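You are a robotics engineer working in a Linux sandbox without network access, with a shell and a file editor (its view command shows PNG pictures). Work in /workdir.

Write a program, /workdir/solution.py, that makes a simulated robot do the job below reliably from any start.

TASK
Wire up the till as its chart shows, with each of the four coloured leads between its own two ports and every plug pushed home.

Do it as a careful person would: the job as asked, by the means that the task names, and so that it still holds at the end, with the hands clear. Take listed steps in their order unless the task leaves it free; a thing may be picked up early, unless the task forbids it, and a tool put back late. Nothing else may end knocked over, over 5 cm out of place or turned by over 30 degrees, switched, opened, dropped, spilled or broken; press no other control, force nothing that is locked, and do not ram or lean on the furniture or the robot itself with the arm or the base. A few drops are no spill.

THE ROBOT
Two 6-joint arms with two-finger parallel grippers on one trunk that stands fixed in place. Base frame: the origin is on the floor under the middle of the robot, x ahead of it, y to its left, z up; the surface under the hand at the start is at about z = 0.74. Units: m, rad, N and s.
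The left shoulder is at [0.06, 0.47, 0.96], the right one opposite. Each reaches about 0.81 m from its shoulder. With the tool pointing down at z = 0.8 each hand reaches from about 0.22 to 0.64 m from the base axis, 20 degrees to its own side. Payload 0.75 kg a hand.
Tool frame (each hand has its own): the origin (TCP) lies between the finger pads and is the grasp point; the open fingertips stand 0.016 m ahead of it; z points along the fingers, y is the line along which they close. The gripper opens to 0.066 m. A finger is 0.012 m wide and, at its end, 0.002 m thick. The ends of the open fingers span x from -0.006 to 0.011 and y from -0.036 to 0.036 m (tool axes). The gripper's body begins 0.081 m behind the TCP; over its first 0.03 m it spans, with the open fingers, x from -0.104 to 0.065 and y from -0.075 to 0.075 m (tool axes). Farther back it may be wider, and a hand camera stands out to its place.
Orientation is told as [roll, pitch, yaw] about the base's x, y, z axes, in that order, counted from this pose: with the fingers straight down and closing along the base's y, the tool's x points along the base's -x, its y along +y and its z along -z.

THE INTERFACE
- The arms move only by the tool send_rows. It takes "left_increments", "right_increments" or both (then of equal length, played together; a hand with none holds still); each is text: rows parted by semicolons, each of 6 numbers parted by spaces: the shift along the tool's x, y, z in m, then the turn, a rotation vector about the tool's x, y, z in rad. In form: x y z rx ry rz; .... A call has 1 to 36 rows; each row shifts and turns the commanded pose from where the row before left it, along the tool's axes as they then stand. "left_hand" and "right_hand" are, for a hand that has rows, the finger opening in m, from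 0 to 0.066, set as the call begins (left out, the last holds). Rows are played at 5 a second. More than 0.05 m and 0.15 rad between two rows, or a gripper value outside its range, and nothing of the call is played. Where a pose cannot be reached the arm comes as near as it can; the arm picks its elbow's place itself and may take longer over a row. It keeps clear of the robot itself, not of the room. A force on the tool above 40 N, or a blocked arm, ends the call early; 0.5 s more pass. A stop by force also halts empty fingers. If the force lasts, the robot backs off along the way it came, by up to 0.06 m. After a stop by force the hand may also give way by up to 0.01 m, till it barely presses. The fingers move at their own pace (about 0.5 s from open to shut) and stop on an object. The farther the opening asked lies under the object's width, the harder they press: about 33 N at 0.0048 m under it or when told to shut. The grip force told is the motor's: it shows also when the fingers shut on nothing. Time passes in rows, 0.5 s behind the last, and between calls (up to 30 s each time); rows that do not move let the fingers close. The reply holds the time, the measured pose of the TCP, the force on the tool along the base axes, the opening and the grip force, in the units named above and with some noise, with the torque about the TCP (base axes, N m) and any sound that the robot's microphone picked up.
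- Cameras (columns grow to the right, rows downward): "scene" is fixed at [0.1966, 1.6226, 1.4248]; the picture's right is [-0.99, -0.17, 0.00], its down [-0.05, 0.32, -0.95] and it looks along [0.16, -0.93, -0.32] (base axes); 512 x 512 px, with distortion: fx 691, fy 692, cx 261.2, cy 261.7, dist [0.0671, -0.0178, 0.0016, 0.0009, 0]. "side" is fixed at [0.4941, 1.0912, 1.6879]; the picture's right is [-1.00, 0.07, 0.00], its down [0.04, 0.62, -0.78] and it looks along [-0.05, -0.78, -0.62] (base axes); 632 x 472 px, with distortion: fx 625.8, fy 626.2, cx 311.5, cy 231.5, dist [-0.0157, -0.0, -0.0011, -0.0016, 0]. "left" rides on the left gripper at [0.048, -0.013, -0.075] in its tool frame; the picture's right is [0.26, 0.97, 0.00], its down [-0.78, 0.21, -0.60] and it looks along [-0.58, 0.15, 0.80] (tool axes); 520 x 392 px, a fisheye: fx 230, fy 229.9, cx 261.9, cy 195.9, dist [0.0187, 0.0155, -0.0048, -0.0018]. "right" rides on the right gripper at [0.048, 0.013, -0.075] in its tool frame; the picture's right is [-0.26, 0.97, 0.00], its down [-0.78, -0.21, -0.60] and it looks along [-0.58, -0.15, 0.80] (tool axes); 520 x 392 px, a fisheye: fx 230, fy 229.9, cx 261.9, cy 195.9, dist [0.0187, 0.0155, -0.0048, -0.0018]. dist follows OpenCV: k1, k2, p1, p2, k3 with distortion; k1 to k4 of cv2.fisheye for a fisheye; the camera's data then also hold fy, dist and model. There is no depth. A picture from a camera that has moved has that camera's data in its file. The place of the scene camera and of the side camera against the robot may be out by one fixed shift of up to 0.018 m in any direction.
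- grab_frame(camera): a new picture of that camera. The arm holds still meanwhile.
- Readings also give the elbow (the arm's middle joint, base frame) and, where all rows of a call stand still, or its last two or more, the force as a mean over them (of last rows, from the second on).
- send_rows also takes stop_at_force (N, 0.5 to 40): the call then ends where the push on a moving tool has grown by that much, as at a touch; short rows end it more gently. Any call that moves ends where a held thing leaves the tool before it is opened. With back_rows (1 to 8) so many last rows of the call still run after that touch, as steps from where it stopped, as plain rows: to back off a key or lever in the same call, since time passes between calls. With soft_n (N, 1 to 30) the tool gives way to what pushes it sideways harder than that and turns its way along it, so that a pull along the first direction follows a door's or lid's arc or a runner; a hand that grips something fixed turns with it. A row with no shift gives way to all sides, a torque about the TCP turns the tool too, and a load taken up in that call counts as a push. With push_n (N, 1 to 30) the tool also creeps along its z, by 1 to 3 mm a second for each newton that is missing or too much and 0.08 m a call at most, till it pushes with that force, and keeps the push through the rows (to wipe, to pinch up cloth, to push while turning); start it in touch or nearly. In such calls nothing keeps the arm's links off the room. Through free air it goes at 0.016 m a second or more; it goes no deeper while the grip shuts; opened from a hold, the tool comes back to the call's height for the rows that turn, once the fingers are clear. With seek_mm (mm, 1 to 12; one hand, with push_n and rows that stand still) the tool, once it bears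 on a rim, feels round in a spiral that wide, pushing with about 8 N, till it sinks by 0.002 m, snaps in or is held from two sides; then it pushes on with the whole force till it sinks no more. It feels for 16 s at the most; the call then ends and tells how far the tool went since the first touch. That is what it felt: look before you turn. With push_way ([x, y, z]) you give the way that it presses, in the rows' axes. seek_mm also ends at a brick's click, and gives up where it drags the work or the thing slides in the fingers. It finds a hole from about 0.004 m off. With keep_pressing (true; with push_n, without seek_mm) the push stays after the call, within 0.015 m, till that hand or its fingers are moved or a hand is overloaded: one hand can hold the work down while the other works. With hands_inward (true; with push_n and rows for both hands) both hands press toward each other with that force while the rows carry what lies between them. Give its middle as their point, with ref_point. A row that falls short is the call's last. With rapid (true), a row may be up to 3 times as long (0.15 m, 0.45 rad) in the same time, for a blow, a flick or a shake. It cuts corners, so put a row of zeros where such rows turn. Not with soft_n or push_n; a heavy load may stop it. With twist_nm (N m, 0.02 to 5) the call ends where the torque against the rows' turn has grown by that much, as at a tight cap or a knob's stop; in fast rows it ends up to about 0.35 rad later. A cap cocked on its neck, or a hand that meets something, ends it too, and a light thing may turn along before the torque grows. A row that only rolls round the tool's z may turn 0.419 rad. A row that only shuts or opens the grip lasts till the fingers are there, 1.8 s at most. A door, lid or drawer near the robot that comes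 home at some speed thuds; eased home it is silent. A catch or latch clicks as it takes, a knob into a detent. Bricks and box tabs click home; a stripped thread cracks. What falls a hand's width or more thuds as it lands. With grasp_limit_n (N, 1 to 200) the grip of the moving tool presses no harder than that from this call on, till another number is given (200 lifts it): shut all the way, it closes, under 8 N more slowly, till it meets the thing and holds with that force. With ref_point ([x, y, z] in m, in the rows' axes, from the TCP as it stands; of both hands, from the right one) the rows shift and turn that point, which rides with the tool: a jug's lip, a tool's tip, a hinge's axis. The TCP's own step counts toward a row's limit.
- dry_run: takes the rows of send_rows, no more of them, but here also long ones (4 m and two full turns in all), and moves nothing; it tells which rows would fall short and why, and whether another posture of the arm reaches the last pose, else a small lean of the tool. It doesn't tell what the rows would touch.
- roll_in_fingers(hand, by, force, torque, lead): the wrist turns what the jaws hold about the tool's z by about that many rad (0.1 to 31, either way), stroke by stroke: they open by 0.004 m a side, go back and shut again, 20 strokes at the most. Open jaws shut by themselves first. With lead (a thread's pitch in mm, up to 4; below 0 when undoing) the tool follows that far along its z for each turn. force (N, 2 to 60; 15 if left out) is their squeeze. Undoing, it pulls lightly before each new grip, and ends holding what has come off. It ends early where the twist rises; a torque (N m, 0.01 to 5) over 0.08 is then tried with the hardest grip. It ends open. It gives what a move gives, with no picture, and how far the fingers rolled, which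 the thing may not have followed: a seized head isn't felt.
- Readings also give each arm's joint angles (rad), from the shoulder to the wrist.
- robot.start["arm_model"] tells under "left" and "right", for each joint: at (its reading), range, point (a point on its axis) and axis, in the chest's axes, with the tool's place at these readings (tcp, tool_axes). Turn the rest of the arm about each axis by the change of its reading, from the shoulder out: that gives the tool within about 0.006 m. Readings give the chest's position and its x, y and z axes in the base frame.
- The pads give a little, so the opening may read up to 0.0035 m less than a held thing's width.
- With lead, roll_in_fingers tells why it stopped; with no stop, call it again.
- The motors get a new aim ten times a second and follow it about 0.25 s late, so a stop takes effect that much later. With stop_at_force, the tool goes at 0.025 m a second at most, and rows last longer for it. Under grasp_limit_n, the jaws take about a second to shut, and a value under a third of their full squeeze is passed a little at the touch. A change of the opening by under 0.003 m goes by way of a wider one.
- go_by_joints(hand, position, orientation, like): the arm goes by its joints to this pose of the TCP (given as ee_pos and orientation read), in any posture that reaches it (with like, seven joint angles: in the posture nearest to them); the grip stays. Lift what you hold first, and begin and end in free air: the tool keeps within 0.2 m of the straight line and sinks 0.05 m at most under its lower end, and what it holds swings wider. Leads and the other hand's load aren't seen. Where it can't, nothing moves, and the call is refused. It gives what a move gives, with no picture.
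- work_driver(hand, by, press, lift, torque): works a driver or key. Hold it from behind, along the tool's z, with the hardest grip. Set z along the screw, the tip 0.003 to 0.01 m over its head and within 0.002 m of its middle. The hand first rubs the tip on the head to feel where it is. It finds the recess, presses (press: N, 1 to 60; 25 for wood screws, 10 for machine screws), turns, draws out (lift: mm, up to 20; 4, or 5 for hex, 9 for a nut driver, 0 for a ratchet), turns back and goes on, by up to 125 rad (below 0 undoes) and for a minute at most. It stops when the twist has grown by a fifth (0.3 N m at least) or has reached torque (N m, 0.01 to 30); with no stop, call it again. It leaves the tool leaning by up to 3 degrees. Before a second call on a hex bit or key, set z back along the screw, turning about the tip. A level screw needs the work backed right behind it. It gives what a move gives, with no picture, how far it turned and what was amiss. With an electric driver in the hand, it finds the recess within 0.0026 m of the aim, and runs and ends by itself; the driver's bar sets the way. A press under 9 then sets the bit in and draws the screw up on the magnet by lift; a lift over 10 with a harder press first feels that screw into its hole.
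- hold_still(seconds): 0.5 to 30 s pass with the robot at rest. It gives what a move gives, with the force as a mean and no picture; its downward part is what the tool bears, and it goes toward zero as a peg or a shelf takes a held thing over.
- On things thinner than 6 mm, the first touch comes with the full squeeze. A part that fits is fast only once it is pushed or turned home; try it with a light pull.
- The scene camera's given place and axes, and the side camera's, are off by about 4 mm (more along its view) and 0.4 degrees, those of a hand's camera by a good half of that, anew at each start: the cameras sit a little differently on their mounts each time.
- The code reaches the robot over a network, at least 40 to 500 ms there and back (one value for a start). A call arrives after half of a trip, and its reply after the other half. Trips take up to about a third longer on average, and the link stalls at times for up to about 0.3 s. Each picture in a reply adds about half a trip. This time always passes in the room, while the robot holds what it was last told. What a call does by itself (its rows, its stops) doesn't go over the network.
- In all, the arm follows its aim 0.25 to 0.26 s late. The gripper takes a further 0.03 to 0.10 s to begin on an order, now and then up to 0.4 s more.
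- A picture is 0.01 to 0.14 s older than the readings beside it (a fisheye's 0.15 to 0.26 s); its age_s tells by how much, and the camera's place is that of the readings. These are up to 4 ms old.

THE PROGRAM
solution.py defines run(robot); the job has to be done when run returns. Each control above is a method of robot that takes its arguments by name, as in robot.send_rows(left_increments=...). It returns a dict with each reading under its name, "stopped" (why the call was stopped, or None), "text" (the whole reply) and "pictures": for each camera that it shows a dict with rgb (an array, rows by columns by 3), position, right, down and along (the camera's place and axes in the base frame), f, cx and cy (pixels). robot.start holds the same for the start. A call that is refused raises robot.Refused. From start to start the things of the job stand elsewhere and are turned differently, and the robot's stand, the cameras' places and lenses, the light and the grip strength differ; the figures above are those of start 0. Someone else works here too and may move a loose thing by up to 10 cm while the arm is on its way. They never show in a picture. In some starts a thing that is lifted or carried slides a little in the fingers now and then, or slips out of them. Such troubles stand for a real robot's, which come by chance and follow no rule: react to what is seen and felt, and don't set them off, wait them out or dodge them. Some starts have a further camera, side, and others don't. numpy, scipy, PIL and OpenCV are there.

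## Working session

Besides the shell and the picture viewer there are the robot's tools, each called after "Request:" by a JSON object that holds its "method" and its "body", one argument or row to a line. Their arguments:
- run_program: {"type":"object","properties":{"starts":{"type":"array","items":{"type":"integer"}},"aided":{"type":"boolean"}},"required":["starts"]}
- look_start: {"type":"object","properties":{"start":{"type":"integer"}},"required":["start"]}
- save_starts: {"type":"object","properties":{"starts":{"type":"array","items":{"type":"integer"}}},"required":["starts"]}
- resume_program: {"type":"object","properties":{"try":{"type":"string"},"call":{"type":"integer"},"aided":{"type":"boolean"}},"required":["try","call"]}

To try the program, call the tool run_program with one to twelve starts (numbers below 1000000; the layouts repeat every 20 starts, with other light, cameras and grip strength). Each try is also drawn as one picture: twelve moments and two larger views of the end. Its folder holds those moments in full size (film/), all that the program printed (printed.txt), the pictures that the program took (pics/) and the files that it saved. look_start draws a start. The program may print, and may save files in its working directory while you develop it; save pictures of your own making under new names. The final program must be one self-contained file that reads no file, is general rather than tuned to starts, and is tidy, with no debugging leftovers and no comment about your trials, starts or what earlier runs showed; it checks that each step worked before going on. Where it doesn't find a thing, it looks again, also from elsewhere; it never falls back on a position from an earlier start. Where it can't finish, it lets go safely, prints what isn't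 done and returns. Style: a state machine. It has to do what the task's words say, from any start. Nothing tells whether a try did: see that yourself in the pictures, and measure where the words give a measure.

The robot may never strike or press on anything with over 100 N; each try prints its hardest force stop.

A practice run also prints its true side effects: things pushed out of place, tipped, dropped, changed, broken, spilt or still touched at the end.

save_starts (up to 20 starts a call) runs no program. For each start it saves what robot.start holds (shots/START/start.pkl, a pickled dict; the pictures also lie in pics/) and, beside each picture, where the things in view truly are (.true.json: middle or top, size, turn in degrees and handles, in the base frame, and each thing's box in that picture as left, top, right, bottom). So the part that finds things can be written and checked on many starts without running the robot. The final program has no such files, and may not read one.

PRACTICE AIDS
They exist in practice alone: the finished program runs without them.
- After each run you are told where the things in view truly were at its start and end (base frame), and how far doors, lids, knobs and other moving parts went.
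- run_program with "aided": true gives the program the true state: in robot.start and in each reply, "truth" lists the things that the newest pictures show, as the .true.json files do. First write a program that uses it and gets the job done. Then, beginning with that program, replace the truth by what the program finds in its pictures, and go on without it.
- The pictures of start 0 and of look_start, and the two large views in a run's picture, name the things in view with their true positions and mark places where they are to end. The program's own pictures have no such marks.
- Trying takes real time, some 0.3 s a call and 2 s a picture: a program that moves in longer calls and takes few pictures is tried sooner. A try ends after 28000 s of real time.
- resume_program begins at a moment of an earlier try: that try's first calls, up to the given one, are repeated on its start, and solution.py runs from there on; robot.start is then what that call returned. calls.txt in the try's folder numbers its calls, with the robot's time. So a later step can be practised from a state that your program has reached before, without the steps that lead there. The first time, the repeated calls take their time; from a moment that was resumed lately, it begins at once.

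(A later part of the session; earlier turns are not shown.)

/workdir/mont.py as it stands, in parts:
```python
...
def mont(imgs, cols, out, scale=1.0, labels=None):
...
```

```bash
cd /workdir && cat font0.py trk0.py && cat solution.py
```

```text
import numpy as np, cv2
from functools import lru_cache
from cam0 import *
def arc(x,y,a,b,t0,t1):
    t=np.radians(np.linspace(t0,t1,13)); return [(x+a*np.cos(u),y+b*np.sin(u)) for u in t]
# centre lines, capitals 100 high: (advance bold, advance thin, strokes)
STEM=[(20,-9),(20,109)]
GLYPHS={
 ' ':(40.4,40.4,[]),
 'A':(105,97,[[(11,-9),(52.5,102),(94,-9)],[(27,33),(78,33)]]),
 'B':(105,97,[STEM,[(20,92)]+arc(63,72,21,20,90,-90)+[(20,52)],arc(64,30,24,22,90,-90)+[(20,8)]]),
 'C':(105,105,[arc(56,50,39.5,43,35,325)]),
 'D':(105,105,[STEM,[(20,92)]+arc(48,50,40.5,42,90,-90)+[(20,8)]]),
 'E':(97,97,[STEM,[(20,92),(88,92)],[(20,51),(84,51)],[(20,8),(91,8)]]),
 'I':(40.4,40.4,[STEM]),
 'K':(105,97,[STEM,[(24,40),(92,107)],[(46,58),(97,-7)]]),
 'L':(88.8,80.8,[STEM,[(20,8),(84,8)]]),
 'M':(121,121,[[(19,-9),(19,109)],[(21,109),(60.5,0),(100,109)],[(102,-9),(102,109)]]),
 'N':(105,105,[[(19,-9),(19,109)],[(17,108),(88,-8)],[(86,-9),(86,109)]]),
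 'O':(113,113,[arc(56.5,50,40,43,0,180)+arc(56.5,50,40,43,180,360)]),
 'P':(97,97,[STEM,[(20,92)]+arc(56,67.5,25.5,24.5,90,-90)+[(20,43)]]),
 'R':(105,105,[STEM,[(20,92)]+arc(60,69,25,23,90,-90)+[(20,46)],[(63,46),(95,-9)]]),
 'S':(97,97,[arc(48,72,29,21,15,250)+arc(47.5,29,33,22,70,-170)]),
 'T':(88.8,88.8,[[(2,92),(87,92)],[(44.4,92),(44.4,-9)]]),
 'U':(105,105,[[(19,109)]+arc(52,38,33,31,180,360)+[(85,109)]]),
 'V':(97,97,[[(8.5,109),(48.5,-2),(88.5,109)]]),
 'Y':(97,97,[[(8,109),(48.5,45),(89,109)],[(48.5,47),(48.5,-9)]]),
 '2':(80.8,80.8,[arc(40,71,24,22,170,-35)+[(20,22),(13,8)],[(5,8),(75,8)]]),
 '4':(80.8,80.8,[[(57,-9),(57,109)],[(57,102),(9,31)],[(2,28),(80,28)]]),
}
KERN={'AT':-10.8,'TA':-10.8,'AY':-13.3}
RES=0.0004
def layout(text,bold):
    x=0;out=[]
    for i,ch in enumerate(text):
        adv=GLYPHS[ch][0 if bold else 1]; out.append((ch,x,adv)); x+=adv+KERN.get(text[i:i+2],0)
    return out,x
@lru_cache(None)
def render(text,height,bold,margin=0.003,blur=0.0004,res=RES):
    lay,w=layout(text,bold); k=height/100; ss=8
    W=int(round((w*k+2*margin)/res));H=int(round((height+2*margin)/res))
    im=np.zeros((H*ss,W*ss),np.uint8); s=k/res*ss
    for ch,x,adv in lay:
        for st in GLYPHS[ch][2]:
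            P=np.array(st,float); P[:,0]=P[:,0]*adv/GLYPHS[ch][0]+x-w/2
            if not bold: P[:,1]=50+(P[:,1]-50)*1.05
            for a,b in zip(P[:-1],P[1:]):
                d=(b-a)/(np.linalg.norm(b-a)+1e-9); n=np.array([-d[1],d[0]])*((10.3,8.2) if bold else (6.8,5.6)); e=d*0.8
                Q=np.array([a+n-e,b+n+e,b-n+e,a-n-e]); Q=np.c_[Q[:,0]*s+W*ss/2-.5,(50-Q[:,1])*s+H*ss/2-.5]
                cv2.fillConvexPoly(im,np.round(Q*16).astype(np.int32),255,cv2.LINE_8,4)
    v=np.abs(np.arange(H*ss)-(H*ss-1)/2)>50.5*s; im[v]=0
    im=cv2.resize(im.astype(np.float32)/255,(W,H),interpolation=cv2.INTER_AREA)
    return cv2.GaussianBlur(im,(0,0),blur/res) if blur else im
import numpy as np, cv2
from font0 import *
from scipy.optimize import least_squares
# text, y, z, height, bold, sign
LINES=[['24 V OUT',.37515,.0642,.00842,1,1],['24 V IN',.26117,.0642,.0113,1,-1],['DATA',.18917,.0642,.01166,1,-1],['PRINTER',.07015,.0642,.00855,1,1],['DISPLAY',-.01485,.0642,.00884,1,1],['SCANNER',-.09982,.0642,.00757,1,1],['VIDEO',-.23482,.0642,.01129,1,1],['DATA',-.36985,.0642,.01166,1,-1],
 ['BACKUP BATTERY',.3751,.0133,.00566,0,1],['RECEIPT PRINTER',.2251,.0133,.0057,0,-1],['TILL COMPUTER',-.0148,.0132,.00635,0,1],['CUSTOMER DISPLAY',-.2348,.0131,.00501,0,1],['BARCODE SCANNER',-.3697,.0133,.00498,0,-1]]
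PORTY=[.375,.261,.189,.07,-.015,-.1,-.235,-.37]
def grid(y,z,W,H,res):
    Y,Z=np.meshgrid(y-(np.arange(W)-(W-1)/2)*res,z-(np.arange(H)-(H-1)/2)*res); return np.stack([np.zeros_like(Y),Y,Z],-1)
def peak(m):
    i,j=np.unravel_index(np.argmax(m),m.shape)
    if not(0<i<m.shape[0]-1 and 0<j<m.shape[1]-1): return None
    g=np.array([m[i,j+1]-m[i,j-1],m[i+1,j]-m[i-1,j]])/2; c=(m[i+1,j+1]+m[i-1,j-1]-m[i+1,j-1]-m[i-1,j+1])/4
    H=-np.array([[m[i,j+1]+m[i,j-1]-2*m[i,j],c],[c,m[i+1,j]+m[i-1,j]-2*m[i,j]]])
    if np.linalg.eigvalsh(H)[0]<1e-3: return None
    return np.array([j,i])+np.linalg.solve(H,g)-(np.array(m.shape[::-1])-1)/2,m[i,j],H
def coarse(c,p,R,line,win=0.035):
    t,y,z,h,b,sg=line; res=0.001; T=sg*render(t,h,b,0.004,0.0008,res); best=(-1,)
    n=int(win/res); G=grid(0,0,T.shape[1]+2*n,T.shape[0]+2*n,res); gs=cv2.GaussianBlur(c.g,(0,0),0.7)
    for a in np.radians([-8,-4,0,4,8]):
        for s in(0.88,0.94,1,1.06,1.12):
            A=rv([a,0,0])*s; m=cv2.matchTemplate(c.warp(G@A.T+[0,y,z],gs,p,R,cv2.INTER_LINEAR),T,cv2.TM_CCOEFF_NORMED)
            i,j=np.unravel_index(np.argmax(m),m.shape)
            if m[i,j]>best[0]: best=(m[i,j],A,A@[0,-(j-n)*res,-(i-n)*res])
    sc,A,d=best; Q=np.array([[0,u,v] for u in(-.025,0,.025) for v in(-.005,.005)])
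    return sc,Q+[0,y,z],c.proj(Q@A.T+d+[0,y,z],p,R)
def letters(c,p,R,lines,n=4,thr=0.7):
    out=[]
    for li,(t,y,z,h,b,sg) in enumerate(lines):
        X=np.array([0,y,z])-p; d=np.linalg.norm(X)
        if h*c.f[0]/d*X[0]/d<4.5 or (X@R[:,2])<0.35*d: continue
        T=sg*render(t,h,b); H,W=T.shape; I=c.warp(grid(y,z,W+2*n,H+2*n,RES),c.g,p,R)
        lay,w=layout(t,b); k=h/100/RES
        for ci,(ch,x,adv) in enumerate(lay):
            if ch==' ' or (not b and ci%2==0): continue
            u=W/2+(x+adv/2-w/2)*k; hw=(65 if b else 130)*k; a=max(0,int(u-hw)); e=min(W,int(u+hw)+1)
            r=peak(cv2.matchTemplate(I[2:-2,a:e+2*n],T[2:-2,a:e],cv2.TM_CCOEFF_NORMED))
            if r is None or r[1]<thr: continue
            P=np.array([0,y-(u-W/2)*RES,z]); out.append((P,c.proj(P-np.r_[0,r[0]]*RES,p,R),r[1],li,ci))
    return out
def solve(c,p0,R0,P,uv,sig=0.15,sp=0.01,sr=0.06,x0=None):
    def f(x): return np.r_[((c.proj(P,p0+x[:3],rv(x[3:])@R0)-uv)/np.reshape(sig,(-1,1))).ravel(),x[:3]/sp,x[3:]/sr]
    r=least_squares(f,np.zeros(6) if x0 is None else x0,loss='soft_l1',f_scale=2,x_scale=[.01]*3+[.1]*3)
    return r.x,np.linalg.inv(r.jac.T@r.jac)
def track(c,p0,R0,li,lines):
    sc,P,uv=coarse(c,p0,R0,lines[li])
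    if sc<0.55: return None
    x,_=solve(c,p0,R0,P,uv,1.0)
    for n in(9,6,3,3):
        M=letters(c,p0+x[:3],rv(x[3:])@R0,lines,n)
        if len(M)<3: return None
        x,C=solve(c,p0,R0,np.array([m[0] for m in M]),np.array([m[1] for m in M]),1.0 if n==9 else 0.2,x0=x)
    return x,C,M,sc
import sys; sys.path.insert(0,'/workdir')
from lib1 import *
def run(robot):
    b,st=resume(robot,'005_start1',1); h='left'; K=Kin(st,h); a=Arm(b,h,K)
    p,R=b.cmd[h]; a.to(p-[0.03,0,0],R); qc=K.ik(*b.cmd[h],a.q()); t0=time.time()
    np.set_printoptions(precision=1)
    for j,seq in((0,[4,4]+[1]*8+[0]*3+[-4,-4]+[-1]*5),(1,[30,10]+[1]*7+[-20,-10,-5]+[-1]*5),(2,[10,5]+[1]*6+[-10,-5]+[-1]*5)):
        for d in seq:
            q0=a.q(); p0=b.pose(h)[0]; qc[j]+=d/1000; a.to(*K.fk(qc)[:2],still=2); q=a.q()
            print(j,'%3d'%d,'lag',((qc-q)*1000).round(0),'dq',((q-q0)*1000)[:3],'dp',(b.pose(h)[0]-p0)*1000)
    print(time.time()-t0); b.save()
```

```bash
cd /workdir && cat an1.py an2.py mont.py e5.py e4.py e3.py && ls shots/0 shots/0/pics runs runs/005_start1 runs/005_start1/pics && cat shots/0/pics/*scene*.true.json | head -c 5000
```

```text
import pickle,numpy as np
from lib1 import *
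_,D=pickle.load(open('ba.pkl','rb'))
for s,h in((1,'left'),(0,'right')):
    K=Kin(pickle.load(open(f'shots/{s}/start.pkl','rb')),h); L=pickle.load(open(f'runs/003_start{s}/log.pkl','rb')); O=[]
    for i,(k,kw,rep,cmd) in enumerate(L):
        if k!='pic' or (s==0 and i>22): continue
        c=Cam(rep['pictures'][h]); y,fx,by=kw['tag']; d=[d for d in D if np.allclose(d[0].p,c.p)]
        if not d: continue
        d=d[0]; q=np.array(L[i-1][2][h+'_joint angles'])[J6]; qp=np.array(L[i-3 if i>3 else i-1][2][h+'_joint angles'])[J6]; p,R,J=K.fk(q); Jc=J.copy(); Jc[:3]+=np.cross(J[3:].T,c.p-p).T
        O.append((c,np.array([fx,by,.749]),Jc,d[4],R,np.sign(q-qp)))
    for model in('none','joint','cart','joint+mount','joint+mount+backlash'):
        def f(x):
            o=[]
            for c,kit,Jc,M,R,sg in O:
                e=np.zeros(6)
                if 'joint' in model: e=Jc@x[:6]
                if 'backlash' in model: e=e+Jc@(x[15:21]*sg)
                if 'mount' in model or model=='cart': e=e+np.r_[R@x[6:9],R@x[9:12]]
                o.append((c.proj(np.array([m[0] for m in M])+x[12:15],c.p-kit+e[:3],rv(e[3:])@c.R)-np.array([m[1] for m in M])).ravel())
            return np.concatenate(o+[x[:6]/.05*.3,x[6:9]/.003*.3,x[9:12]/(.05 if model=='cart' else .005)*.3,x[12:15]/.003*.3,x[15:]/.02*.3])
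        r=least_squares(f,np.zeros(21),x_scale='jac'); print(s,len(O),model,'rms px %.2f'%np.sqrt(np.mean(r.fun**2)),(r.x*1000).round(0))
K=Kin(pickle.load(open(f'shots/1/start.pkl','rb')),'left'); L=pickle.load(open('runs/006_start1/log.pkl','rb'))[:10]; A=[];T=[]
for k,kw,rep,cmd in L:
    q=np.array(rep['left_joint angles'])[J6]; A.append(K.ik(*cmd['left'],q)-q); T.append(-K.fk(q)[2].T@np.array(rep['left_wrist_force']+rep['left_moment']))
for a,t in zip(A,T): print((a*1000).round(0),t)
import pickle,numpy as np
from lib1 import *; from mont import *
from scipy.sparse import lil_matrix
np.set_printoptions(precision=1)
V=[]
for s in range(20):
    st=pickle.load(open(f'shots/{s}/start.pkl','rb'))
    for h in('left','right'):
        c=Cam(st['pictures'][h]); p=np.array(st[h+'_ee_pos']); R=rpy(st[h+'_orientation']); V.append([c,R.T@(c.p-p),R.T@c.R,h,0.033])
for h in('left','right'):
    P=np.array([v[1] for v in V if v[3]==h]); Rm=Rot.from_matrix([v[2] for v in V if v[3]==h]); print(h,P.mean(0)*1000,P.std(0)*1000,Rm.mean().as_matrix().round(4).tolist(),(Rm*Rm.mean().inv()).as_rotvec().std(0)*1000)
g=np.array([6,2,16, -6,0,16, 5,14,-8, -6,0,-10.])/1000   # near corner, far corner, point on the outer edge, point on the far edge
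def samples(g,o):
    A,B,C,Dd=g.reshape(4,3)+[0,o,0]; t=np.linspace(.15,.85,6)[:,None]
    P=np.vstack([C+(A-C)*t,A+(B-A)*t,B+(Dd-B)*t]); T=np.repeat([A-C,B-A,Dd-B],6,0)
    return np.vstack([P,P*[1,-1,1]]),np.vstack([T,-T*[1,-1,1]])
X=np.zeros((40,6))
for it,rng in enumerate((12,10,6,4,3,3)):
    M=[]
    for (c,p,R,h,o),x in zip(V,X):
        P,T=samples(g,o); pp=p+x[:3]; RR=rv(x[3:])@R; uv=c.proj(P,pp,RR); t=c.proj(P+T*.01,pp,RR)-uv; t/=np.linalg.norm(t,axis=1)[:,None]; n=np.c_[-t[:,1],t[:,0]]
        s=np.arange(-rng-2,rng+2.1,.5); G=(uv[:,None]+n[:,None]*s[None,:,None]).astype(np.float32); I=cv2.remap(cv2.GaussianBlur(c.g,(0,0),.8),G[...,0],G[...,1],cv2.INTER_LINEAR)
        d=I[:,2:]-I[:,:-2]; k=d.argmax(1); ins=I[np.arange(len(I)),np.maximum(k-4,0)]; ok=(d.max(1)>10)&(ins<55)&(k>0)&(k<d.shape[1]-1)
        M.append((ok,uv+n*s[1:-1][k][:,None],n))
    def f(v):
        G=v[:12];o=[]
        for (c,p,R,h,op),x,(ok,uv,n) in zip(V,v[12:].reshape(-1,6),M): o+= [((c.proj(samples(G,op)[0],p+x[:3],rv(x[3:])@R)-uv)*n).sum(1)*ok/.4,x[:3]/.0015,x[3:]/.003]
        return np.concatenate(o+[(G[[2,8,11,10]]-[.016,-.008,-.010,0])/[.003,1e-4,1e-4,3e-4],G[[4]]/3e-4])
    S=lil_matrix((40*42+5,252)); S[:,:12]=1
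    for i in range(40): S[i*42:(i+1)*42,12+6*i:18+6*i]=1
    r=least_squares(f,np.r_[g,X.ravel()],jac_sparsity=S,loss='soft_l1',x_scale='jac',max_nfev=15); g=r.x[:12];X=r.x[12:].reshape(-1,6)
    print(it,sum(m[0].sum() for m in M),np.median(np.abs(r.fun[r.fun!=0]))*.4,g*1000,X.mean(0)*1000,X.std(0)*1000,np.abs(X).max(0)*1000)
ims=[]
for (c,p,R,h,o),x in list(zip(V,X))[:6]:
    im=cv2.resize((255*(c.rgb[110:230,130:400,::-1]/255.)**.6).astype(np.uint8),None,fx=2,fy=2)
    for u in c.proj(samples(g,o)[0],p+x[:3],rv(x[3:])@R): cv2.circle(im,tuple(((u-[130,110]+.25)*2).round().astype(int).tolist()),1,(0,0,255),-1)
    ims.append(im)
mont(ims,3,'v/a.png')
import cv2, numpy as np, sys
def mont(imgs, cols, out, scale=1.0, labels=None):
    ims=[]
    for i,im in enumerate(imgs):
        if isinstance(im,str): im=cv2.imread(im)
        if scale!=1: im=cv2.resize(im,None,fx=scale,fy=scale,interpolation=cv2.INTER_CUBIC if scale>1 else cv2.INTER_AREA)
        im=im.copy()
        if labels: cv2.putText(im,str(labels[i]),(5,18),0,0.55,(0,255,0),2)
        ims.append(im)
    h=max(i.shape[0] for i in ims); w=max(i.shape[1] for i in ims)
    rows=(len(ims)+cols-1)//cols
    M=np.zeros((rows*h,cols*w,3),np.uint8)
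    for k,im in enumerate(ims):
        M[k//cols*h:k//cols*h+im.shape[0],k%cols*w:k%cols*w+im.shape[1]]=im
    cv2.imwrite(out,M)
import sys; sys.path.insert(0,'/workdir')
from lib1 import *
def run(robot):
    b,st=resume(robot,'005_start1',1); h='left'; a=Arm(b,h,Kin(st,h)); n='grey plug'
    show(b,h,n)
    for i in range(14):
        p,R=b.cmd[h]; a.to(p+[0.0025,0,0],R); show(b,h,n,i)
    rep=b.pic(h); print(plugs(rep,n))
    for i in range(9):
        p,R=b.cmd[h]; a.to(p-[0.005,0,0],R); show(b,h,n,i)
    rep=b.pic(h); print(plugs(rep,n))
    b.save()
import sys; sys.path.insert(0,'/workdir')
from lib1 import *
def run(robot):
    b=B(robot)
    T={t['name']:t for t in robot.start['truth']}
    bx,by,_=T['till kit board']['centre']; kit=np.array([bx+0.048,by,0.749])
    h='left'; K=Kin(robot.start,h); flip(b,h,K); a=Arm(b,h,K); R=tilt(42)
    a.to(kit+[-0.11,0.3,0.13],tilt(55),0.03)
    a.reach(kit+[-0.09,0.247,0.06],R,1,left_hand=0.04)
    for i in range(4): a.send([np.zeros(6)]); print(b.last['left_ee_pos'],b.last['left_orientation'])
    for i in range(3): b.rec('hold',robot.hold_still(seconds=1)); print(b.last['left_ee_pos'],b.last['left_orientation'])
    a.look(1,kit,'pre')
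    g=kit+[-0.076-0.006-0.004,0.247,0.0212]
    a.reach(g+[0,0,0.02],R,5); a.look(1,kit,'pre2')
    a.reach(g,R,4); a.look(1,kit,'down')
    a.send([np.zeros(6)]*4,left_hand=0.0); print(b.last['left_opening'],b.last['left_grip_force']); rep=a.look(1,kit,'shut'); print(plugs(rep,'grey plug'))
    a.reach(g+[0,0,0.04],R,1); rep=a.look(1,kit,'lift'); print(plugs(rep,'grey plug'))
    t=kit+[-0.0245-0.006-0.004-0.01,0.189,0.0212+0.033]
    a.reach(t,R,5); rep=a.look(2,kit,'front'); print(plugs(rep,'grey plug'))
    a.reach(t+[0.006,0,0],R,5); rep=a.look(2,kit,'front2'); print(plugs(rep,'grey plug')); b.pic('side')
    b.save()
import sys; sys.path.insert(0,'/workdir')
from kin import *; from lib0 import *
np.set_printoptions(precision=3,suppress=True,linewidth=200)
def run(robot):
    b=B(robot)
    T={t['name']:t for t in robot.start['truth']}
    bx,by,_=T['till kit board']['centre']; fx=bx+0.048
    data=[]
    for h,sg in(('left',1),('right',-1)):
        K=Kin(robot.start,h)
        p=np.array([0.35,sg*0.40,1.0]); o=[0,-np.radians(75),0]
        q=K.ik(p,rpy(o),[0.5,-0.5,2.5,0,-0.5,0]); print(h,q)
        rep=robot.go_by_joints(hand=h,position=p.tolist(),orientation=o,like=np.insert(q,2,0).tolist()); b.rec('gbj',rep)
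        print([l for l in rep['text'].split('\n') if not l.startswith(('left_','right_','chest'))],rep[h+'_joint angles'],rep[h+'_ee_pos'],rep[h+'_orientation'])
        b.cmd[h]=(p,rpy(o))
        b.go(h,[fx-0.11,sg*0.35,0.88],rpy([0,-np.radians(55),0]))
        for y in([0.26,0.07] if sg>0 else [-0.37]):
            rep=b.go(h,[fx-0.08,by+y,0.82],rpy([0,-np.radians(43),0]))
            q=np.array(rep[h+'_joint angles'])[J6]; qc=K.ik(*b.cmd[h],q); print(q)
            t=0
            for d in [0.006]*5+[-0.006]*10+[0.003]*14+[0]*2+[-0.012]:
                t+=d; p,R,_=K.fk(qc+t*np.array([0.7,1,1,1.5,1.5,1.5]))
                rows=b.rows(*b.cmd[h],p,R); rep=robot.send_rows(**{h+'_increments':b.txt(rows)}); b.cmd[h]=(p,R); b.rec('go',rep)
                data.append((h,y,t,qc+t*np.array([0.7,1,1,1.5,1.5,1.5]),K.ik(*b.pose(h),q),rep[h+'_wrist_force']+rep[h+'_moment'],K.fk(q)[2],rep['time_s']))
        b.go(h,[fx-0.11,sg*0.35,0.88],rpy([0,-np.radians(55),0]))
    pickle.dump(data,open('data.pkl','wb')); b.save()
runs:
002_start0
003_start0
003_start1
004_start1
005_start1
006_start1
007_start1
008_start1

runs/005_start1:
calls.txt
film
film.png
log.pkl
pics
printed.txt
solution.py

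runs/005_start1/pics:
000_left.json
000_left.png
000_right.json
000_right.png
000_scene.json
000_scene.png
000_side.json
000_side.png
014_left.json
014_left.png
021_left.json
021_left.png
026_left.json
026_left.png
029_left.json
029_left.png
031_left.json
031_left.png
038_left.json
038_left.png
043_left.json
043_left.png
044_side.json
044_side.png

shots/0:
pics
start.pkl

shots/0/pics:
000_left.json
000_left.png
000_left.true.json
000_right.json
000_right.png
000_right.true.json
000_scene.json
000_scene.png
000_scene.true.json
000_side.json
000_side.png
000_side.true.json
{"time_s": 0.0, "things": [{"name": "red lead", "centre": [0.368, 0.33, 0.752], "corners": [[0.338, 0.379, 0.751], [0.338, 0.287, 0.751], [0.434, 0.268, 0.756], [0.434, 0.392, 0.756]], "top_z": 0.756, "box": [242, 356, 300, 391]}, {"name": "red plug", "centre": [0.457, 0.392, 0.756], "size": [0.014, 0.014, 0.05], "yaw": -90.0, "tilt": 90, "foot_top_z": [0.749, 0.763], "box": [219, 378, 242, 388]}, {"name": "red plug", "centre": [0.457, 0.268, 0.756], "size": [0.014, 0.014, 0.05], "yaw": -90.0, "tilt": 90, "foot_top_z": [0.749, 0.763], "box": [231, 351, 254, 360]}, {"name": "grey lead", "centre": [0.368, 0.15, 0.752], "corners": [[0.34, 0.197, 0.751], [0.34, 0.103, 0.751], [0.434, 0.088, 0.756], [0.434, 0.212, 0.756]], "top_z": 0.756, "box": [258, 323, 310, 352]}, {"name": "grey plug", "centre": [0.456, 0.212, 0.756], "size": [0.018, 0.014, 0.049], "yaw": -90.0, "tilt": 90, "foot_top_z": [0.749, 0.763], "box": [236, 340, 258, 349]}, {"name": "grey plug", "centre": [0.456, 0.088, 0.756], "size": [0.018, 0.014, 0.049], "yaw": -90.0, "tilt": 90, "foot_top_z": [0.749, 0.763], "box": [246, 319, 267, 327]}, {"name": "blue lead", "centre": [0.358, -0.08, 0.752], "corners": [[0.341, 0.021, 0.751], [0.342, -0.181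, 0.751], [0.434, -0.19, 0.756], [0.434, 0.03, 0.756]], "top_z": 0.756, "box": [270, 284, 319, 320]}, {"name": "blue plug", "centre": [0.456, 0.03, 0.756], "size": [0.021, 0.014, 0.049], "yaw": -90.0, "tilt": 90, "foot_top_z": [0.749, 0.763], "box": [251, 310, 270, 318]}, {"name": "blue plug", "centre": [0.456, -0.19, 0.756], "size": [0.021, 0.014, 0.049], "yaw": -90.0, "tilt": 90, "foot_top_z": [0.749, 0.763], "box": [264, 280, 282, 287]}, {"name": "yellow lead", "centre": [0.358, -0.355, 0.752], "corners": [[0.343, -0.255, 0.751], [0.337, -0.453, 0.751], [0.434, -0.465, 0.756], [0.434, -0.245, 0.756]], "top_z": 0.756, "box": [285, 254, 327, 282]}, {"name": "yellow plug", "centre": [0.458, -0.245, 0.756], "size": [0.016, 0.014, 0.053], "yaw": -90.0, "tilt": 90, "foot_top_z": [0.749, 0.763], "box": [266, 274, 285, 281]}, {"name": "yellow plug", "centre": [0.458, -0.465, 0.756], "size": [0.016, 0.014, 0.053], "yaw": -90.0, "tilt": 90, "foot_top_z": [0.749, 0.763], "box": [277, 251, 294, 257]}, {"name": "till kit board", "centre": [0.484, -0.035, 0.759], "size": [0.92, 0.34, 0.039], "yaw": -90.0, "tilt": 0, "foot_top_z": [0.74, 0.779], "box": [131, 252, 332, 405]}, {"name": "receipt printer", "centre": [0.587, 0.19, 0.819], "size": [0.145, 0.11, 0.14], "yaw": -90.0, "tilt": 0, "foot_top_z": [0.749, 0.889], "box": [164, 276, 223, 354]}, {"name": "till computer", "centre": [0.587, -0.05, 0.798], "size": [0.27, 0.11, 0.098], "yaw": -90.0, "tilt": 0, "foot_top_z": [0.749, 0.847], "box": [188, 252, 246, 322]}, {"name": "customer display", "centre": [0.587, -0.27, 0.842], "size": [0.125, 0.11, 0.186], "yaw": -90.0, "tilt": 0, "foot_top_z": [0.749, 0.935], "box": [212, 207, 255, 281]}]}
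```

View /workdir/start0/pics/000_side.png

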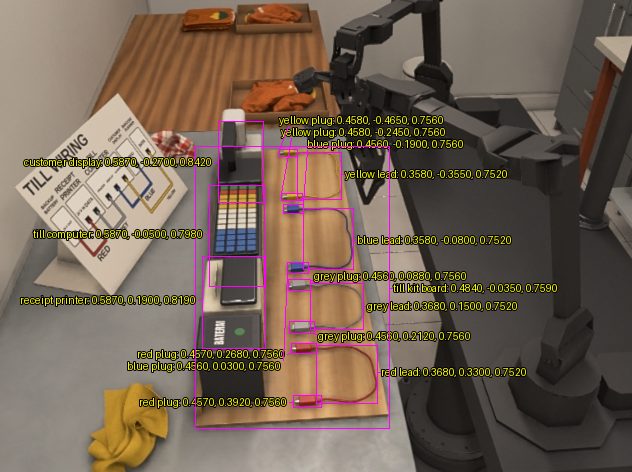

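```bash
cd /workdir && python -c "
from mont import *
import glob
f=sorted(glob.glob('runs/005_start1/pics/0[1-4]*_left.png'))
mont([f[0],f[1],f[3],f[4],f[5],f[6]],3,'v/a.png',1,[x[-12:] for x in [f[0],f[1],f[3],f[4],f[5],f[6]]])
mont(['shots/%d/pics/000_%s.png'%(s,h) for s in (1,4,9) for h in ('left','right')],3,'v/b.png',0.8)
"; cat runs/005_start1/printed.txt | head -50
```

```text
reach [[-1.1, -0.5, 0.3]] [-0.17  0.23  0.02] F [-2.9, 3.4, 1.7]
[0.3916, 0.2113, 0.8084] [-0.005, -0.728, 0.009]
[0.3918, 0.2111, 0.8085] [-0.005, -0.728, 0.009]
[0.3919, 0.2109, 0.8085] [-0.007, -0.728, 0.009]
[0.3921, 0.2108, 0.8085] [-0.007, -0.728, 0.01]
[0.3922, 0.2105, 0.8085] [-0.007, -0.728, 0.01]
[0.3923, 0.2104, 0.8084] [-0.009, -0.728, 0.01]
[0.3924, 0.2103, 0.8084] [-0.009, -0.728, 0.01]
look pre 8 off [-0.18 -2.28 -0.84] [-0.21  0.48 -1.06] sd [1.31 3.11 2.53 0.15 0.84 1.02]
reach [[0.9, -1.1, -0.2], [0.6, -0.5, -1.0], [-0.8, 0.4, -1.6], [-1.5, -0.3, -0.3], [-0.6, 0.7, 0.2]] [-0.13 -0.03  0.1 ] F [-3.2, 3.3, 3.3]
look pre2 9 off [-0.5  -2.46 -1.16] [-0.35  0.56 -0.44] sd [0.81 1.05 2.67 0.08 0.88 0.37]
reach [[0.4, 1.1, 1.2], [0.3, -0.6, -1.3], [-0.0, -1.1, 0.1], [-0.1, 0.2, 0.8]] [ 0.04 -0.02  0.08] F [2.4, -3.8, -5.6]
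look down 12 off [-0.41 -2.25 -1.3 ] [-0.08  0.59 -0.73] sd [0.42 0.67 3.36 0.06 1.1  0.23]
0.0169 30.0
look shut 14 off [-0.42 -2.5  -1.8 ] [ 0.03  0.32 -0.57] sd [0.26 0.25 2.43 0.02 0.81 0.06]
[([0.406, 0.212, 0.756], -90.0, 90), ([0.406, 0.088, 0.756], -90.0, 90)]
reach [[-0.2, 0.8, -0.0]] [ 0.03  0.03 -0.06] F [3.3, -4.1, -4.5]
look failed
[([0.406, 0.213, 0.796], -90.0, 90), ([0.406, 0.088, 0.756], -90.0, 90)]
reach [[-1.3, 1.9, -5.1], [-1.2, 0.6, -4.1], [-0.1, 0.1, 0.7], [-0.1, 1.0, 0.2], [1.8, -1.0, 1.8]] [-0.35  0.03  0.17] F [-4.0, 5.3, 1.6]
look failed
[([0.45, 0.152, 0.791], -90.0, 90), ([0.406, 0.088, 0.756], -89.0, 90)]
reach [[0.5, -0.2, 0.2], [0.2, 0.3, -0.5], [0.4, 0.2, -0.2]] [-0.27  0.03  0.07] F [1.3, -1.6, -4.4]
look failed
[([0.455, 0.153, 0.789], -90.0, 90), ([0.406, 0.088, 0.756], -88.0, 90)]
```

View /workdir/v/a.png

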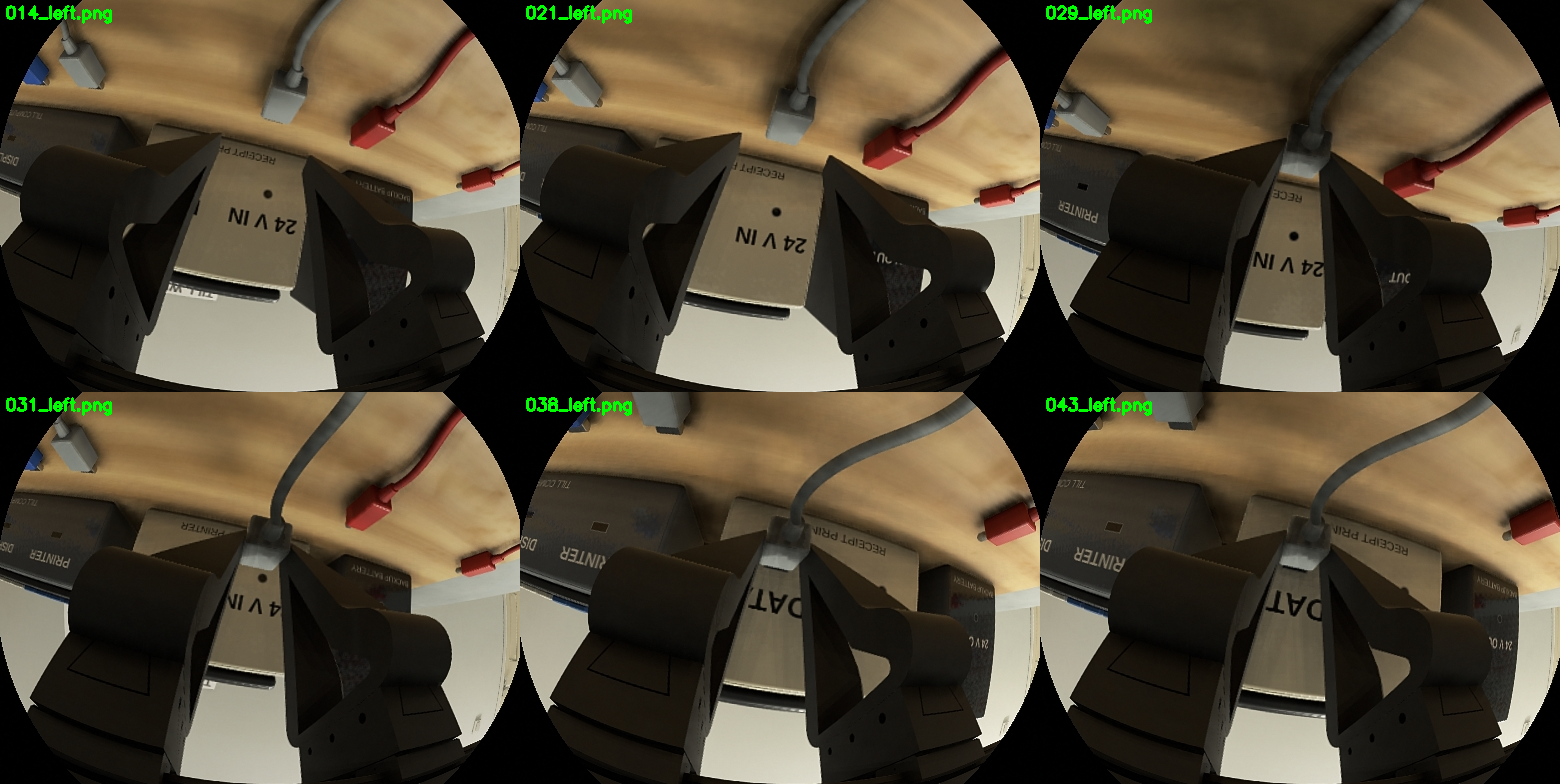

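View /workdir/v/b.png

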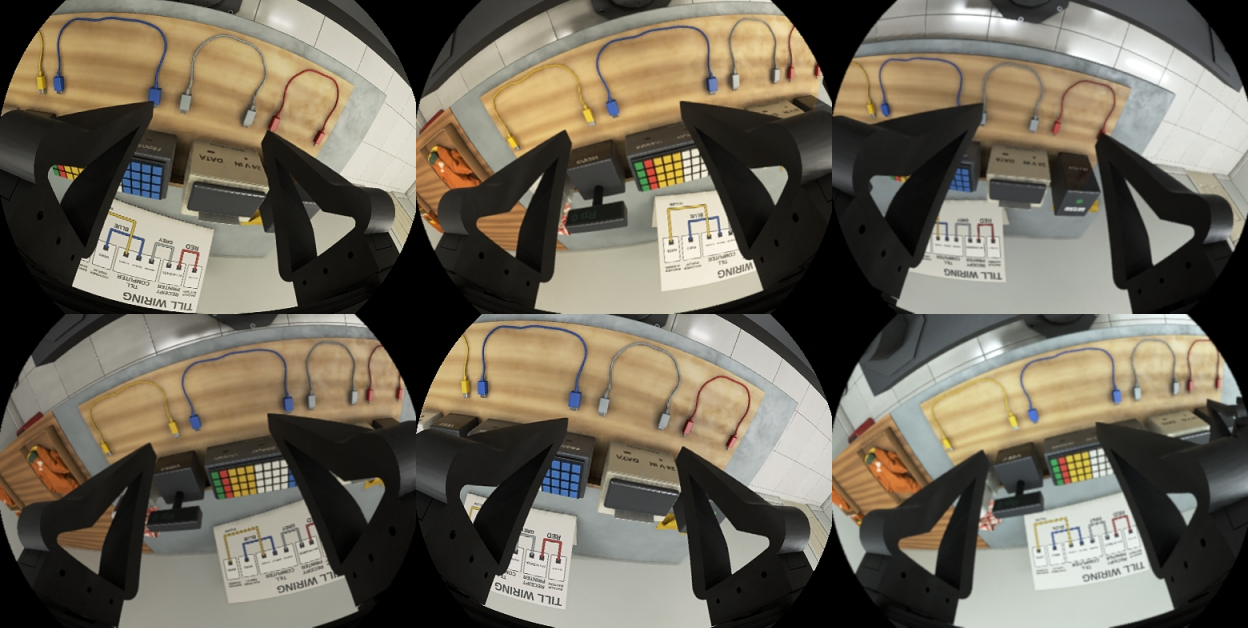

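```bash
cd /workdir && cat runs/008_start1/printed.txt | head -70; cat runs/006_start1/printed.txt | cut -c1-170 | head -32
```

```text
['stopped', 'text', 'time_s', 'left_ee_pos', 'left_orientation', 'left_wrist_force', 'left_moment', 'left_opening', 'left_grip_force', 'left_joint angles', 'left_elbow', 'right_ee_pos', 'right_orientation', 'right_wrist_force', 'right_moment', 'right_opening', 'right_grip_force', 'right_joint angles', 'right_elbow', "left joints allow a turn about the tool's z of", 'chest position', 'chest axes', 'pictures', 'arm_model']
0   4 lag [  6. -40.  -2.   1.  -7.  -5.] dq [4.5 0.3 1.3] dp [-1.3 -0.6 -0.1]
0   4 lag [  2. -38.  -4.   2.  -4.  -5.] dq [ 7.8 -1.7  1.7] dp [-2.4 -2.   0.6]
0   1 lag [  3. -38.  -3.  -3.  -2.   2.] dq [ 0.8 -0.5 -0.9] dp [-0.3 -0.1  0.2]
0   1 lag [  3. -36.  -2.  -6.  -1.   5.] dq [ 0.2 -1.2 -1.2] dp [ 0.1 -0.2  0.7]
0   1 lag [  0. -36.  -2.  -4.   1.   1.] dq [ 4.2 -0.3  0.4] dp [-1.1 -1.1  0.3]
0   1 lag [  0. -36.  -1.  -7.   2.   2.] dq [ 1.  -0.4 -0.8] dp [-0.2 -0.3  0.3]
0   1 lag [  0. -36.   0.  -9.   3.   4.] dq [ 0.9  0.2 -1.5] dp [-0.1 -0.5  0.2]
0   1 lag [  1. -35.  -1.  -4.   3.  -0.] dq [ 0.3 -0.7  0.8] dp [ 0.1 -0.3  0.4]
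0   1 lag [  1. -34.  -0.  -4.  -3.   1.] dq [ 1.1 -0.7 -0.4] dp [-0.6 -1.6  0.1]
0   1 lag [  2. -35.   1.  -6.  -2.   1.] dq [ 0.3  0.  -0.6] dp [0.  0.1 0.1]
0   0 lag [  2. -33.  -1.  -4.  -4.  -0.] dq [-0.6 -1.2  1.4] dp [0.  0.  0.2]
0   0 lag [  2. -33.  -1.  -4.  -4.  -0.] dq [ 0.2 -0.4  0.2] dp [-0.1  0.   0.1]
0   0 lag [  2. -32.  -1.  -6.  -3.   2.] dq [-0.  -1.3  0. ] dp [0.  0.  0.5]
0  -4 lag [ -2. -31.  -2.  -6.  -3.   4.] dq [-0.3 -0.3  0.6] dp [0.  0.3 0. ]
0  -4 lag [ -3. -32.  -1.  -7.  -3.   6.] dq [-2.9  0.3 -0.6] dp [1.  0.9 0. ]
0  -1 lag [ -1. -31.  -3.  -5.  -3.   7.] dq [-2.5 -0.9  1.4] dp [0.6 1.  0.1]
0  -1 lag [  1. -31.  -2.  -8.  -5.  11.] dq [-3.5  0.1 -0.7] dp [ 0.9  0.9 -0.2]
0  -1 lag [  1. -30.  -2.  -8.  -3.  11.] dq [-1.2 -0.7 -0.3] dp [0.7 0.6 0.6]
0  -1 lag [  1. -29.  -3.  -6.  -5.  10.] dq [-0.8 -1.1  1.2] dp [0.1 0.  0.2]
0  -1 lag [  3. -29.  -1. -13.  -2.  13.] dq [-3.3  0.4 -1.8] dp [ 1.   1.6 -0.1]
1  30 lag [ 4. -8. -1. -7. -4.  8.] dq [-0.2  8.7 -0.2] dp [-0.2  0.4 -3.6]
1  10 lag [ 3. -6. -1. -7. -3.  6.] dq [0.5 7.3 0.2] dp [-0.8  1.  -3.4]
1   1 lag [ 3. -8.  1. -8. -2.  4.] dq [ 0.3  3.4 -1.9] dp [ 0.   0.  -1.1]
1   1 lag [ 3. -7. -0. -4. -3. -3.] dq [0.2 0.3 1.3] dp [-0.1  0.  -0.2]
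1   1 lag [ 1. -7.  0. -6. -2. -0.] dq [ 1.3  1.  -0.6] dp [-0.5 -0.4 -0.4]
1   1 lag [ 1. -6. -0. -5. -3. -2.] dq [0.1 0.2 0.6] dp [-0.1  0.1 -0.2]
1   1 lag [ 1. -6. -1. -4. -3. -5.] dq [0.2 0.4 0.2] dp [-0.1  0.  -0.2]
1   1 lag [ 0. -5. -1.  1. -3. -5.] dq [0.9 0.3 0.7] dp [-0.1 -0.4  0. ]
1   1 lag [ -0.  -6.  -3.   9.  -3. -12.] dq [0.4 1.6 1.9] dp [-0.1  0.3 -0.7]
1 -20 lag [  0. -26.  -3.  -5.  -3.   5.] dq [-0.7 -0.  -0.1] dp [-0.8  1.  -0.9]
1 -10 lag [  1. -36.  -2.   1.  -4.  -2.] dq [-0.5  0.1 -0.9] dp [ 0.7 -0.6  0.5]
1  -5 lag [  0. -41.  -3.  -1.  -3.   2.] dq [ 0.3 -0.3  0.5] dp [-0.3  0.3 -0.1]
1  -1 lag [  0. -41.  -1.  -4.  -2.   3.] dq [ 0.  -0.6 -1.5] dp [ 0.2 -0.3  0.5]
1  -1 lag [ -1. -41.  -1.  -7.   1.   7.] dq [ 1.4 -1.4 -0.7] dp [-0.2 -0.2  0.8]
1  -1 lag [ -0. -40.  -0.  -8.  -0.   8.] dq [-0.5 -1.2 -0.2] dp [ 0.2 -0.2  0.5]
1  -1 lag [ -0. -41.  -1.  -3.  -1.   3.] dq [-0.  -0.5  0.8] dp [ 0.2 -0.1  0.3]
1  -1 lag [ -1. -42.   0.  -7.   2.   5.] dq [ 0.7  0.  -1.6] dp [ 0.  -0.2  0.3]
2  10 lag [ -1. -42.   7.  -6.   2.   2.] dq [ 0.1 -0.   3.2] dp [-0.6  1.  -0.7]
2   5 lag [ -1. -41.   1.   1.   2.  -6.] dq [-0.1 -1.1 11.4] dp [-1.8  3.1 -1.9]
2   1 lag [ -1. -40.   1.   1.   2.  -6.] dq [ 0.1 -0.5  0.6] dp [-0.1  0.1  0.1]
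2   1 lag [ -1. -39.   1.   5.   1.  -8.] dq [-0.5 -1.2  1. ] dp [ 0.2 -0.1  0.4]
2   1 lag [  0. -38.   2.   5.  -0. -11.] dq [-0.6 -0.9  0.7] dp [0.1 0.2 0.2]
2   1 lag [  0. -37.   1.   7.  -1. -12.] dq [-0.1 -1.1  1.8] dp [-0.2  0.1  0.1]
2   1 lag [  0. -37.   1.   8.  -2. -12.] dq [-0.1 -0.4  0.9] dp [-0.1  0.2  0. ]
2   1 lag [ -1. -36.  -0.   3.  -0. -13.] dq [ 1.  -0.9  2. ] dp [-0.9  0.7 -0.3]
2 -10 lag [ -0. -36.  -5.  -8.   1.   6.] dq [-0.5  0.1 -5. ] dp [ 0.4 -0.7  0.5]
2  -5 lag [ -1. -36.  -4.  -9.   2.   3.] dq [ 0.4 -0.3 -6.3] dp [ 1.3 -2.   1.8]
2  -1 lag [ -1. -35.  -3.  -9.   2.   2.] dq [ 0.1 -0.3 -1.3] dp [ 0.3 -0.4  0.5]
2  -1 lag [ -0. -34.  -4.  -9.   0.   4.] dq [-0.6 -1.  -0.7] dp [ 0.3 -0.4  0.5]
2  -1 lag [ -0. -33.  -5.  -5.  -1.   1.] dq [-0.1 -0.8  0.4] dp [ 0.3 -0.3  0.5]
2  -1 lag [ -0. -33.  -5.  -6.  -1.   1.] dq [ 0.  -0.4 -0.8] dp [ 0.1 -0.3  0.3]
2  -1 lag [ -0. -32.  -6.  -7.  -1.   5.] dq [-0.1 -0.6 -0.4] dp [ 0.1 -0.2  0.3]
140.88376474380493
['stopped', 'text', 'time_s', 'left_ee_pos', 'left_orientation', 'left_wrist_force', 'left_moment', 'left_opening', 'left_grip_force', 'left_joint angles', 'left_elbow', 
 t 43.3 p [444.1 156.5 805.1] o [ -0.23 -42.28   0.69] F [0.7, 1.2, -4.0] M [-0.12, 0.06, -0.16] 0.0169 [([0.455, 0.153, 0.79], -90.0, 90)]
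0 t 44.7 p [445.  155.8 806.5] o [ -0.34 -42.28   0.63] F [-0.6, 0.5, -3.9] M [-0.03, 0.0, -0.07] 0.0169 [([0.456, 0.152, 0.791], -90.0, 90)]
1 t 45.8 p [446.5 156.3 806.9] o [ -0.34 -42.28   0.69] F [-1.1, 2.0, -5.3] M [0.14, 0.01, 0.08] 0.0169 [([0.457, 0.153, 0.791], -90.0, 89)]
2 t 46.9 p [447.3 155.9 807.7] o [ -0.4  -42.11   0.92] F [-5.6, 4.9, -6.0] M [0.19, 0.14, 0.08] 0.0169 [([0.458, 0.152, 0.792], -90.0, 89)]
3 t 47.9 p [447.7 155.7 807.9] o [ -0.63 -41.88   1.2 ] F [-10.6, 8.0, -4.1] M [0.2, 0.19, 0.08] 0.0169 [([0.458, 0.152, 0.792], -90.0, 89)]
4 t 49.0 p [448.1 155.5 807.8] o [ -0.69 -41.71   1.43] F [-15.5, 10.2, -3.5] M [0.2, 0.25, 0.09] 0.0169 [([0.459, 0.152, 0.792], -90.0, 89)]
5 t 50.1 p [449.6 156.5 807.9] o [ -0.69 -41.6    1.72] F [-13.5, 8.6, -2.8] M [0.22, 0.36, 0.16] 0.0169 [([0.46, 0.153, 0.792], -90.0, 89)]
6 t 51.2 p [451.5 156.5 807.4] o [ -0.63 -41.6    1.6 ] F [-17.6, 11.0, -2.8] M [0.29, 0.24, 0.2] 0.0169 [([0.462, 0.153, 0.792], -90.0, 89)]
    ['heard: snap']
7 t 52.2 p [454.8 156.3 807.2] o [ -0.69 -41.6    1.72] F [-16.0, 10.8, -1.8] M [0.22, 0.24, 0.22] 0.0169 [([0.465, 0.153, 0.792], -90.0, 88)]
8 t 53.3 p [456.2 156.2 807.2] o [ -0.69 -41.71   1.6 ] F [-18.4, 9.8, -0.9] M [0.32, 0.18, 0.19] 0.0169 [([0.467, 0.153, 0.792], -90.0, 88)]
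9 t 54.4 p [456.5 156.  807.1] o [ -0.8  -41.42   1.78] F [-27.5, 17.4, 3.5] M [0.18, 0.15, 0.1] 0.0169 [([0.467, 0.153, 0.792], -89.0, 88)]
    ['stops so far: 1, the hardest at 40 N', 'stopped in row 1 (left hand): the force on the tool passed its limit at 40 N (the readings are from after the stop); the com
10 t 55.9 p [456.5 155.7 807.1] o [ -0.69 -41.31   2.06] F [-5.9, 3.3, 4.0] M [-0.03, -0.04, -0.03] 0.0169 [([0.467, 0.152, 0.792], -89.0, 88)]
    ['stops so far: 1, the hardest at 40 N']
11 t 56.9 p [456.4 155.8 807.1] o [ -0.63 -41.37   2.01] F [-8.1, 4.5, 2.9] M [0.08, -0.08, 0.03] 0.0169 [([0.467, 0.152, 0.792], -89.0, 88)]
    ['stops so far: 1, the hardest at 40 N']
12 t 58.0 p [456.5 155.8 807.1] o [ -0.4  -41.31   1.66] F [-12.5, 7.6, 5.6] M [0.14, -0.17, 0.03] 0.0169 [([0.467, 0.153, 0.791], -89.0, 88)]
    ['stops so far: 1, the hardest at 40 N']
13 t 59.1 p [456.7 155.7 807.1] o [ -0.4  -41.02   1.78] F [-19.8, 13.1, 7.5] M [0.13, -0.1, -0.06] 0.0169 [([0.467, 0.152, 0.792], -89.0, 88)]
[([0.467, 0.152, 0.792], -89.0, 88), ([0.406, 0.087, 0.756], -86.0, 90)]
    ['stops so far: 1, the hardest at 40 N']
0 t 60.9 p [456.4 155.5 807.2] o [ -0.69 -41.08   2.29] F [-8.3, 4.4, 4.7] M [-0.04, 0.05, -0.04] 0.0169 [([0.467, 0.152, 0.792], -89.0, 88)]
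    ['stops so far: 1, the hardest at 40 N']
1 t 62.0 p [456.2 155.6 807.1] o [ -0.69 -41.48   2.01] F [2.6, -1.6, -0.1] M [-0.08, -0.06, -0.09] 0.0169 [([0.467, 0.152, 0.791], -89.0, 89)]
    ['stops so far: 1, the hardest at 40 N']
2 t 63.1 p [455.9 156.3 807.1] o [ -0.4  -41.88   1.49] F [12.5, -8.7, -1.8] M [-0.04, -0.16, -0.05] 0.0169 [([0.467, 0.153, 0.791], -89.0, 89)]
    ['stops so far: 1, the hardest at 40 N']
3 t 64.1 p [452.2 157.2 807.2] o [ -0.57 -41.88   1.72] F [15.4, -7.9, -3.1] M [-0.19, -0.09, -0.2] 0.0169 [([0.463, 0.154, 0.791], -89.0, 89)]
    ['heard: pop', 'stops so far: 1, the hardest at 40 N']
4 t 65.2 p [442.3 156.1 804.8] o [ -0.52 -41.48   1.66] F [2.3, -3.5, -2.4] M [-0.03, -0.02, -0.11] 0.0169 [([0.453, 0.153, 0.789], -89.0, 89)]
```

```bash
cd /workdir && python -c "
from mont import *
import glob
f=sorted(glob.glob('runs/005_start1/pics/0[1-4]*_left.png'))
ims=[]
for x in [f[1],f[2],f[3],f[6]]:
    im=cv2.imread(x); ims.append(cv2.resize(im[70:200,205:335],None,fx=3,fy=3,interpolation=cv2.INTER_CUBIC))
mont(ims,4,'v/a.png',1)
"
```

```text
(no output)
```

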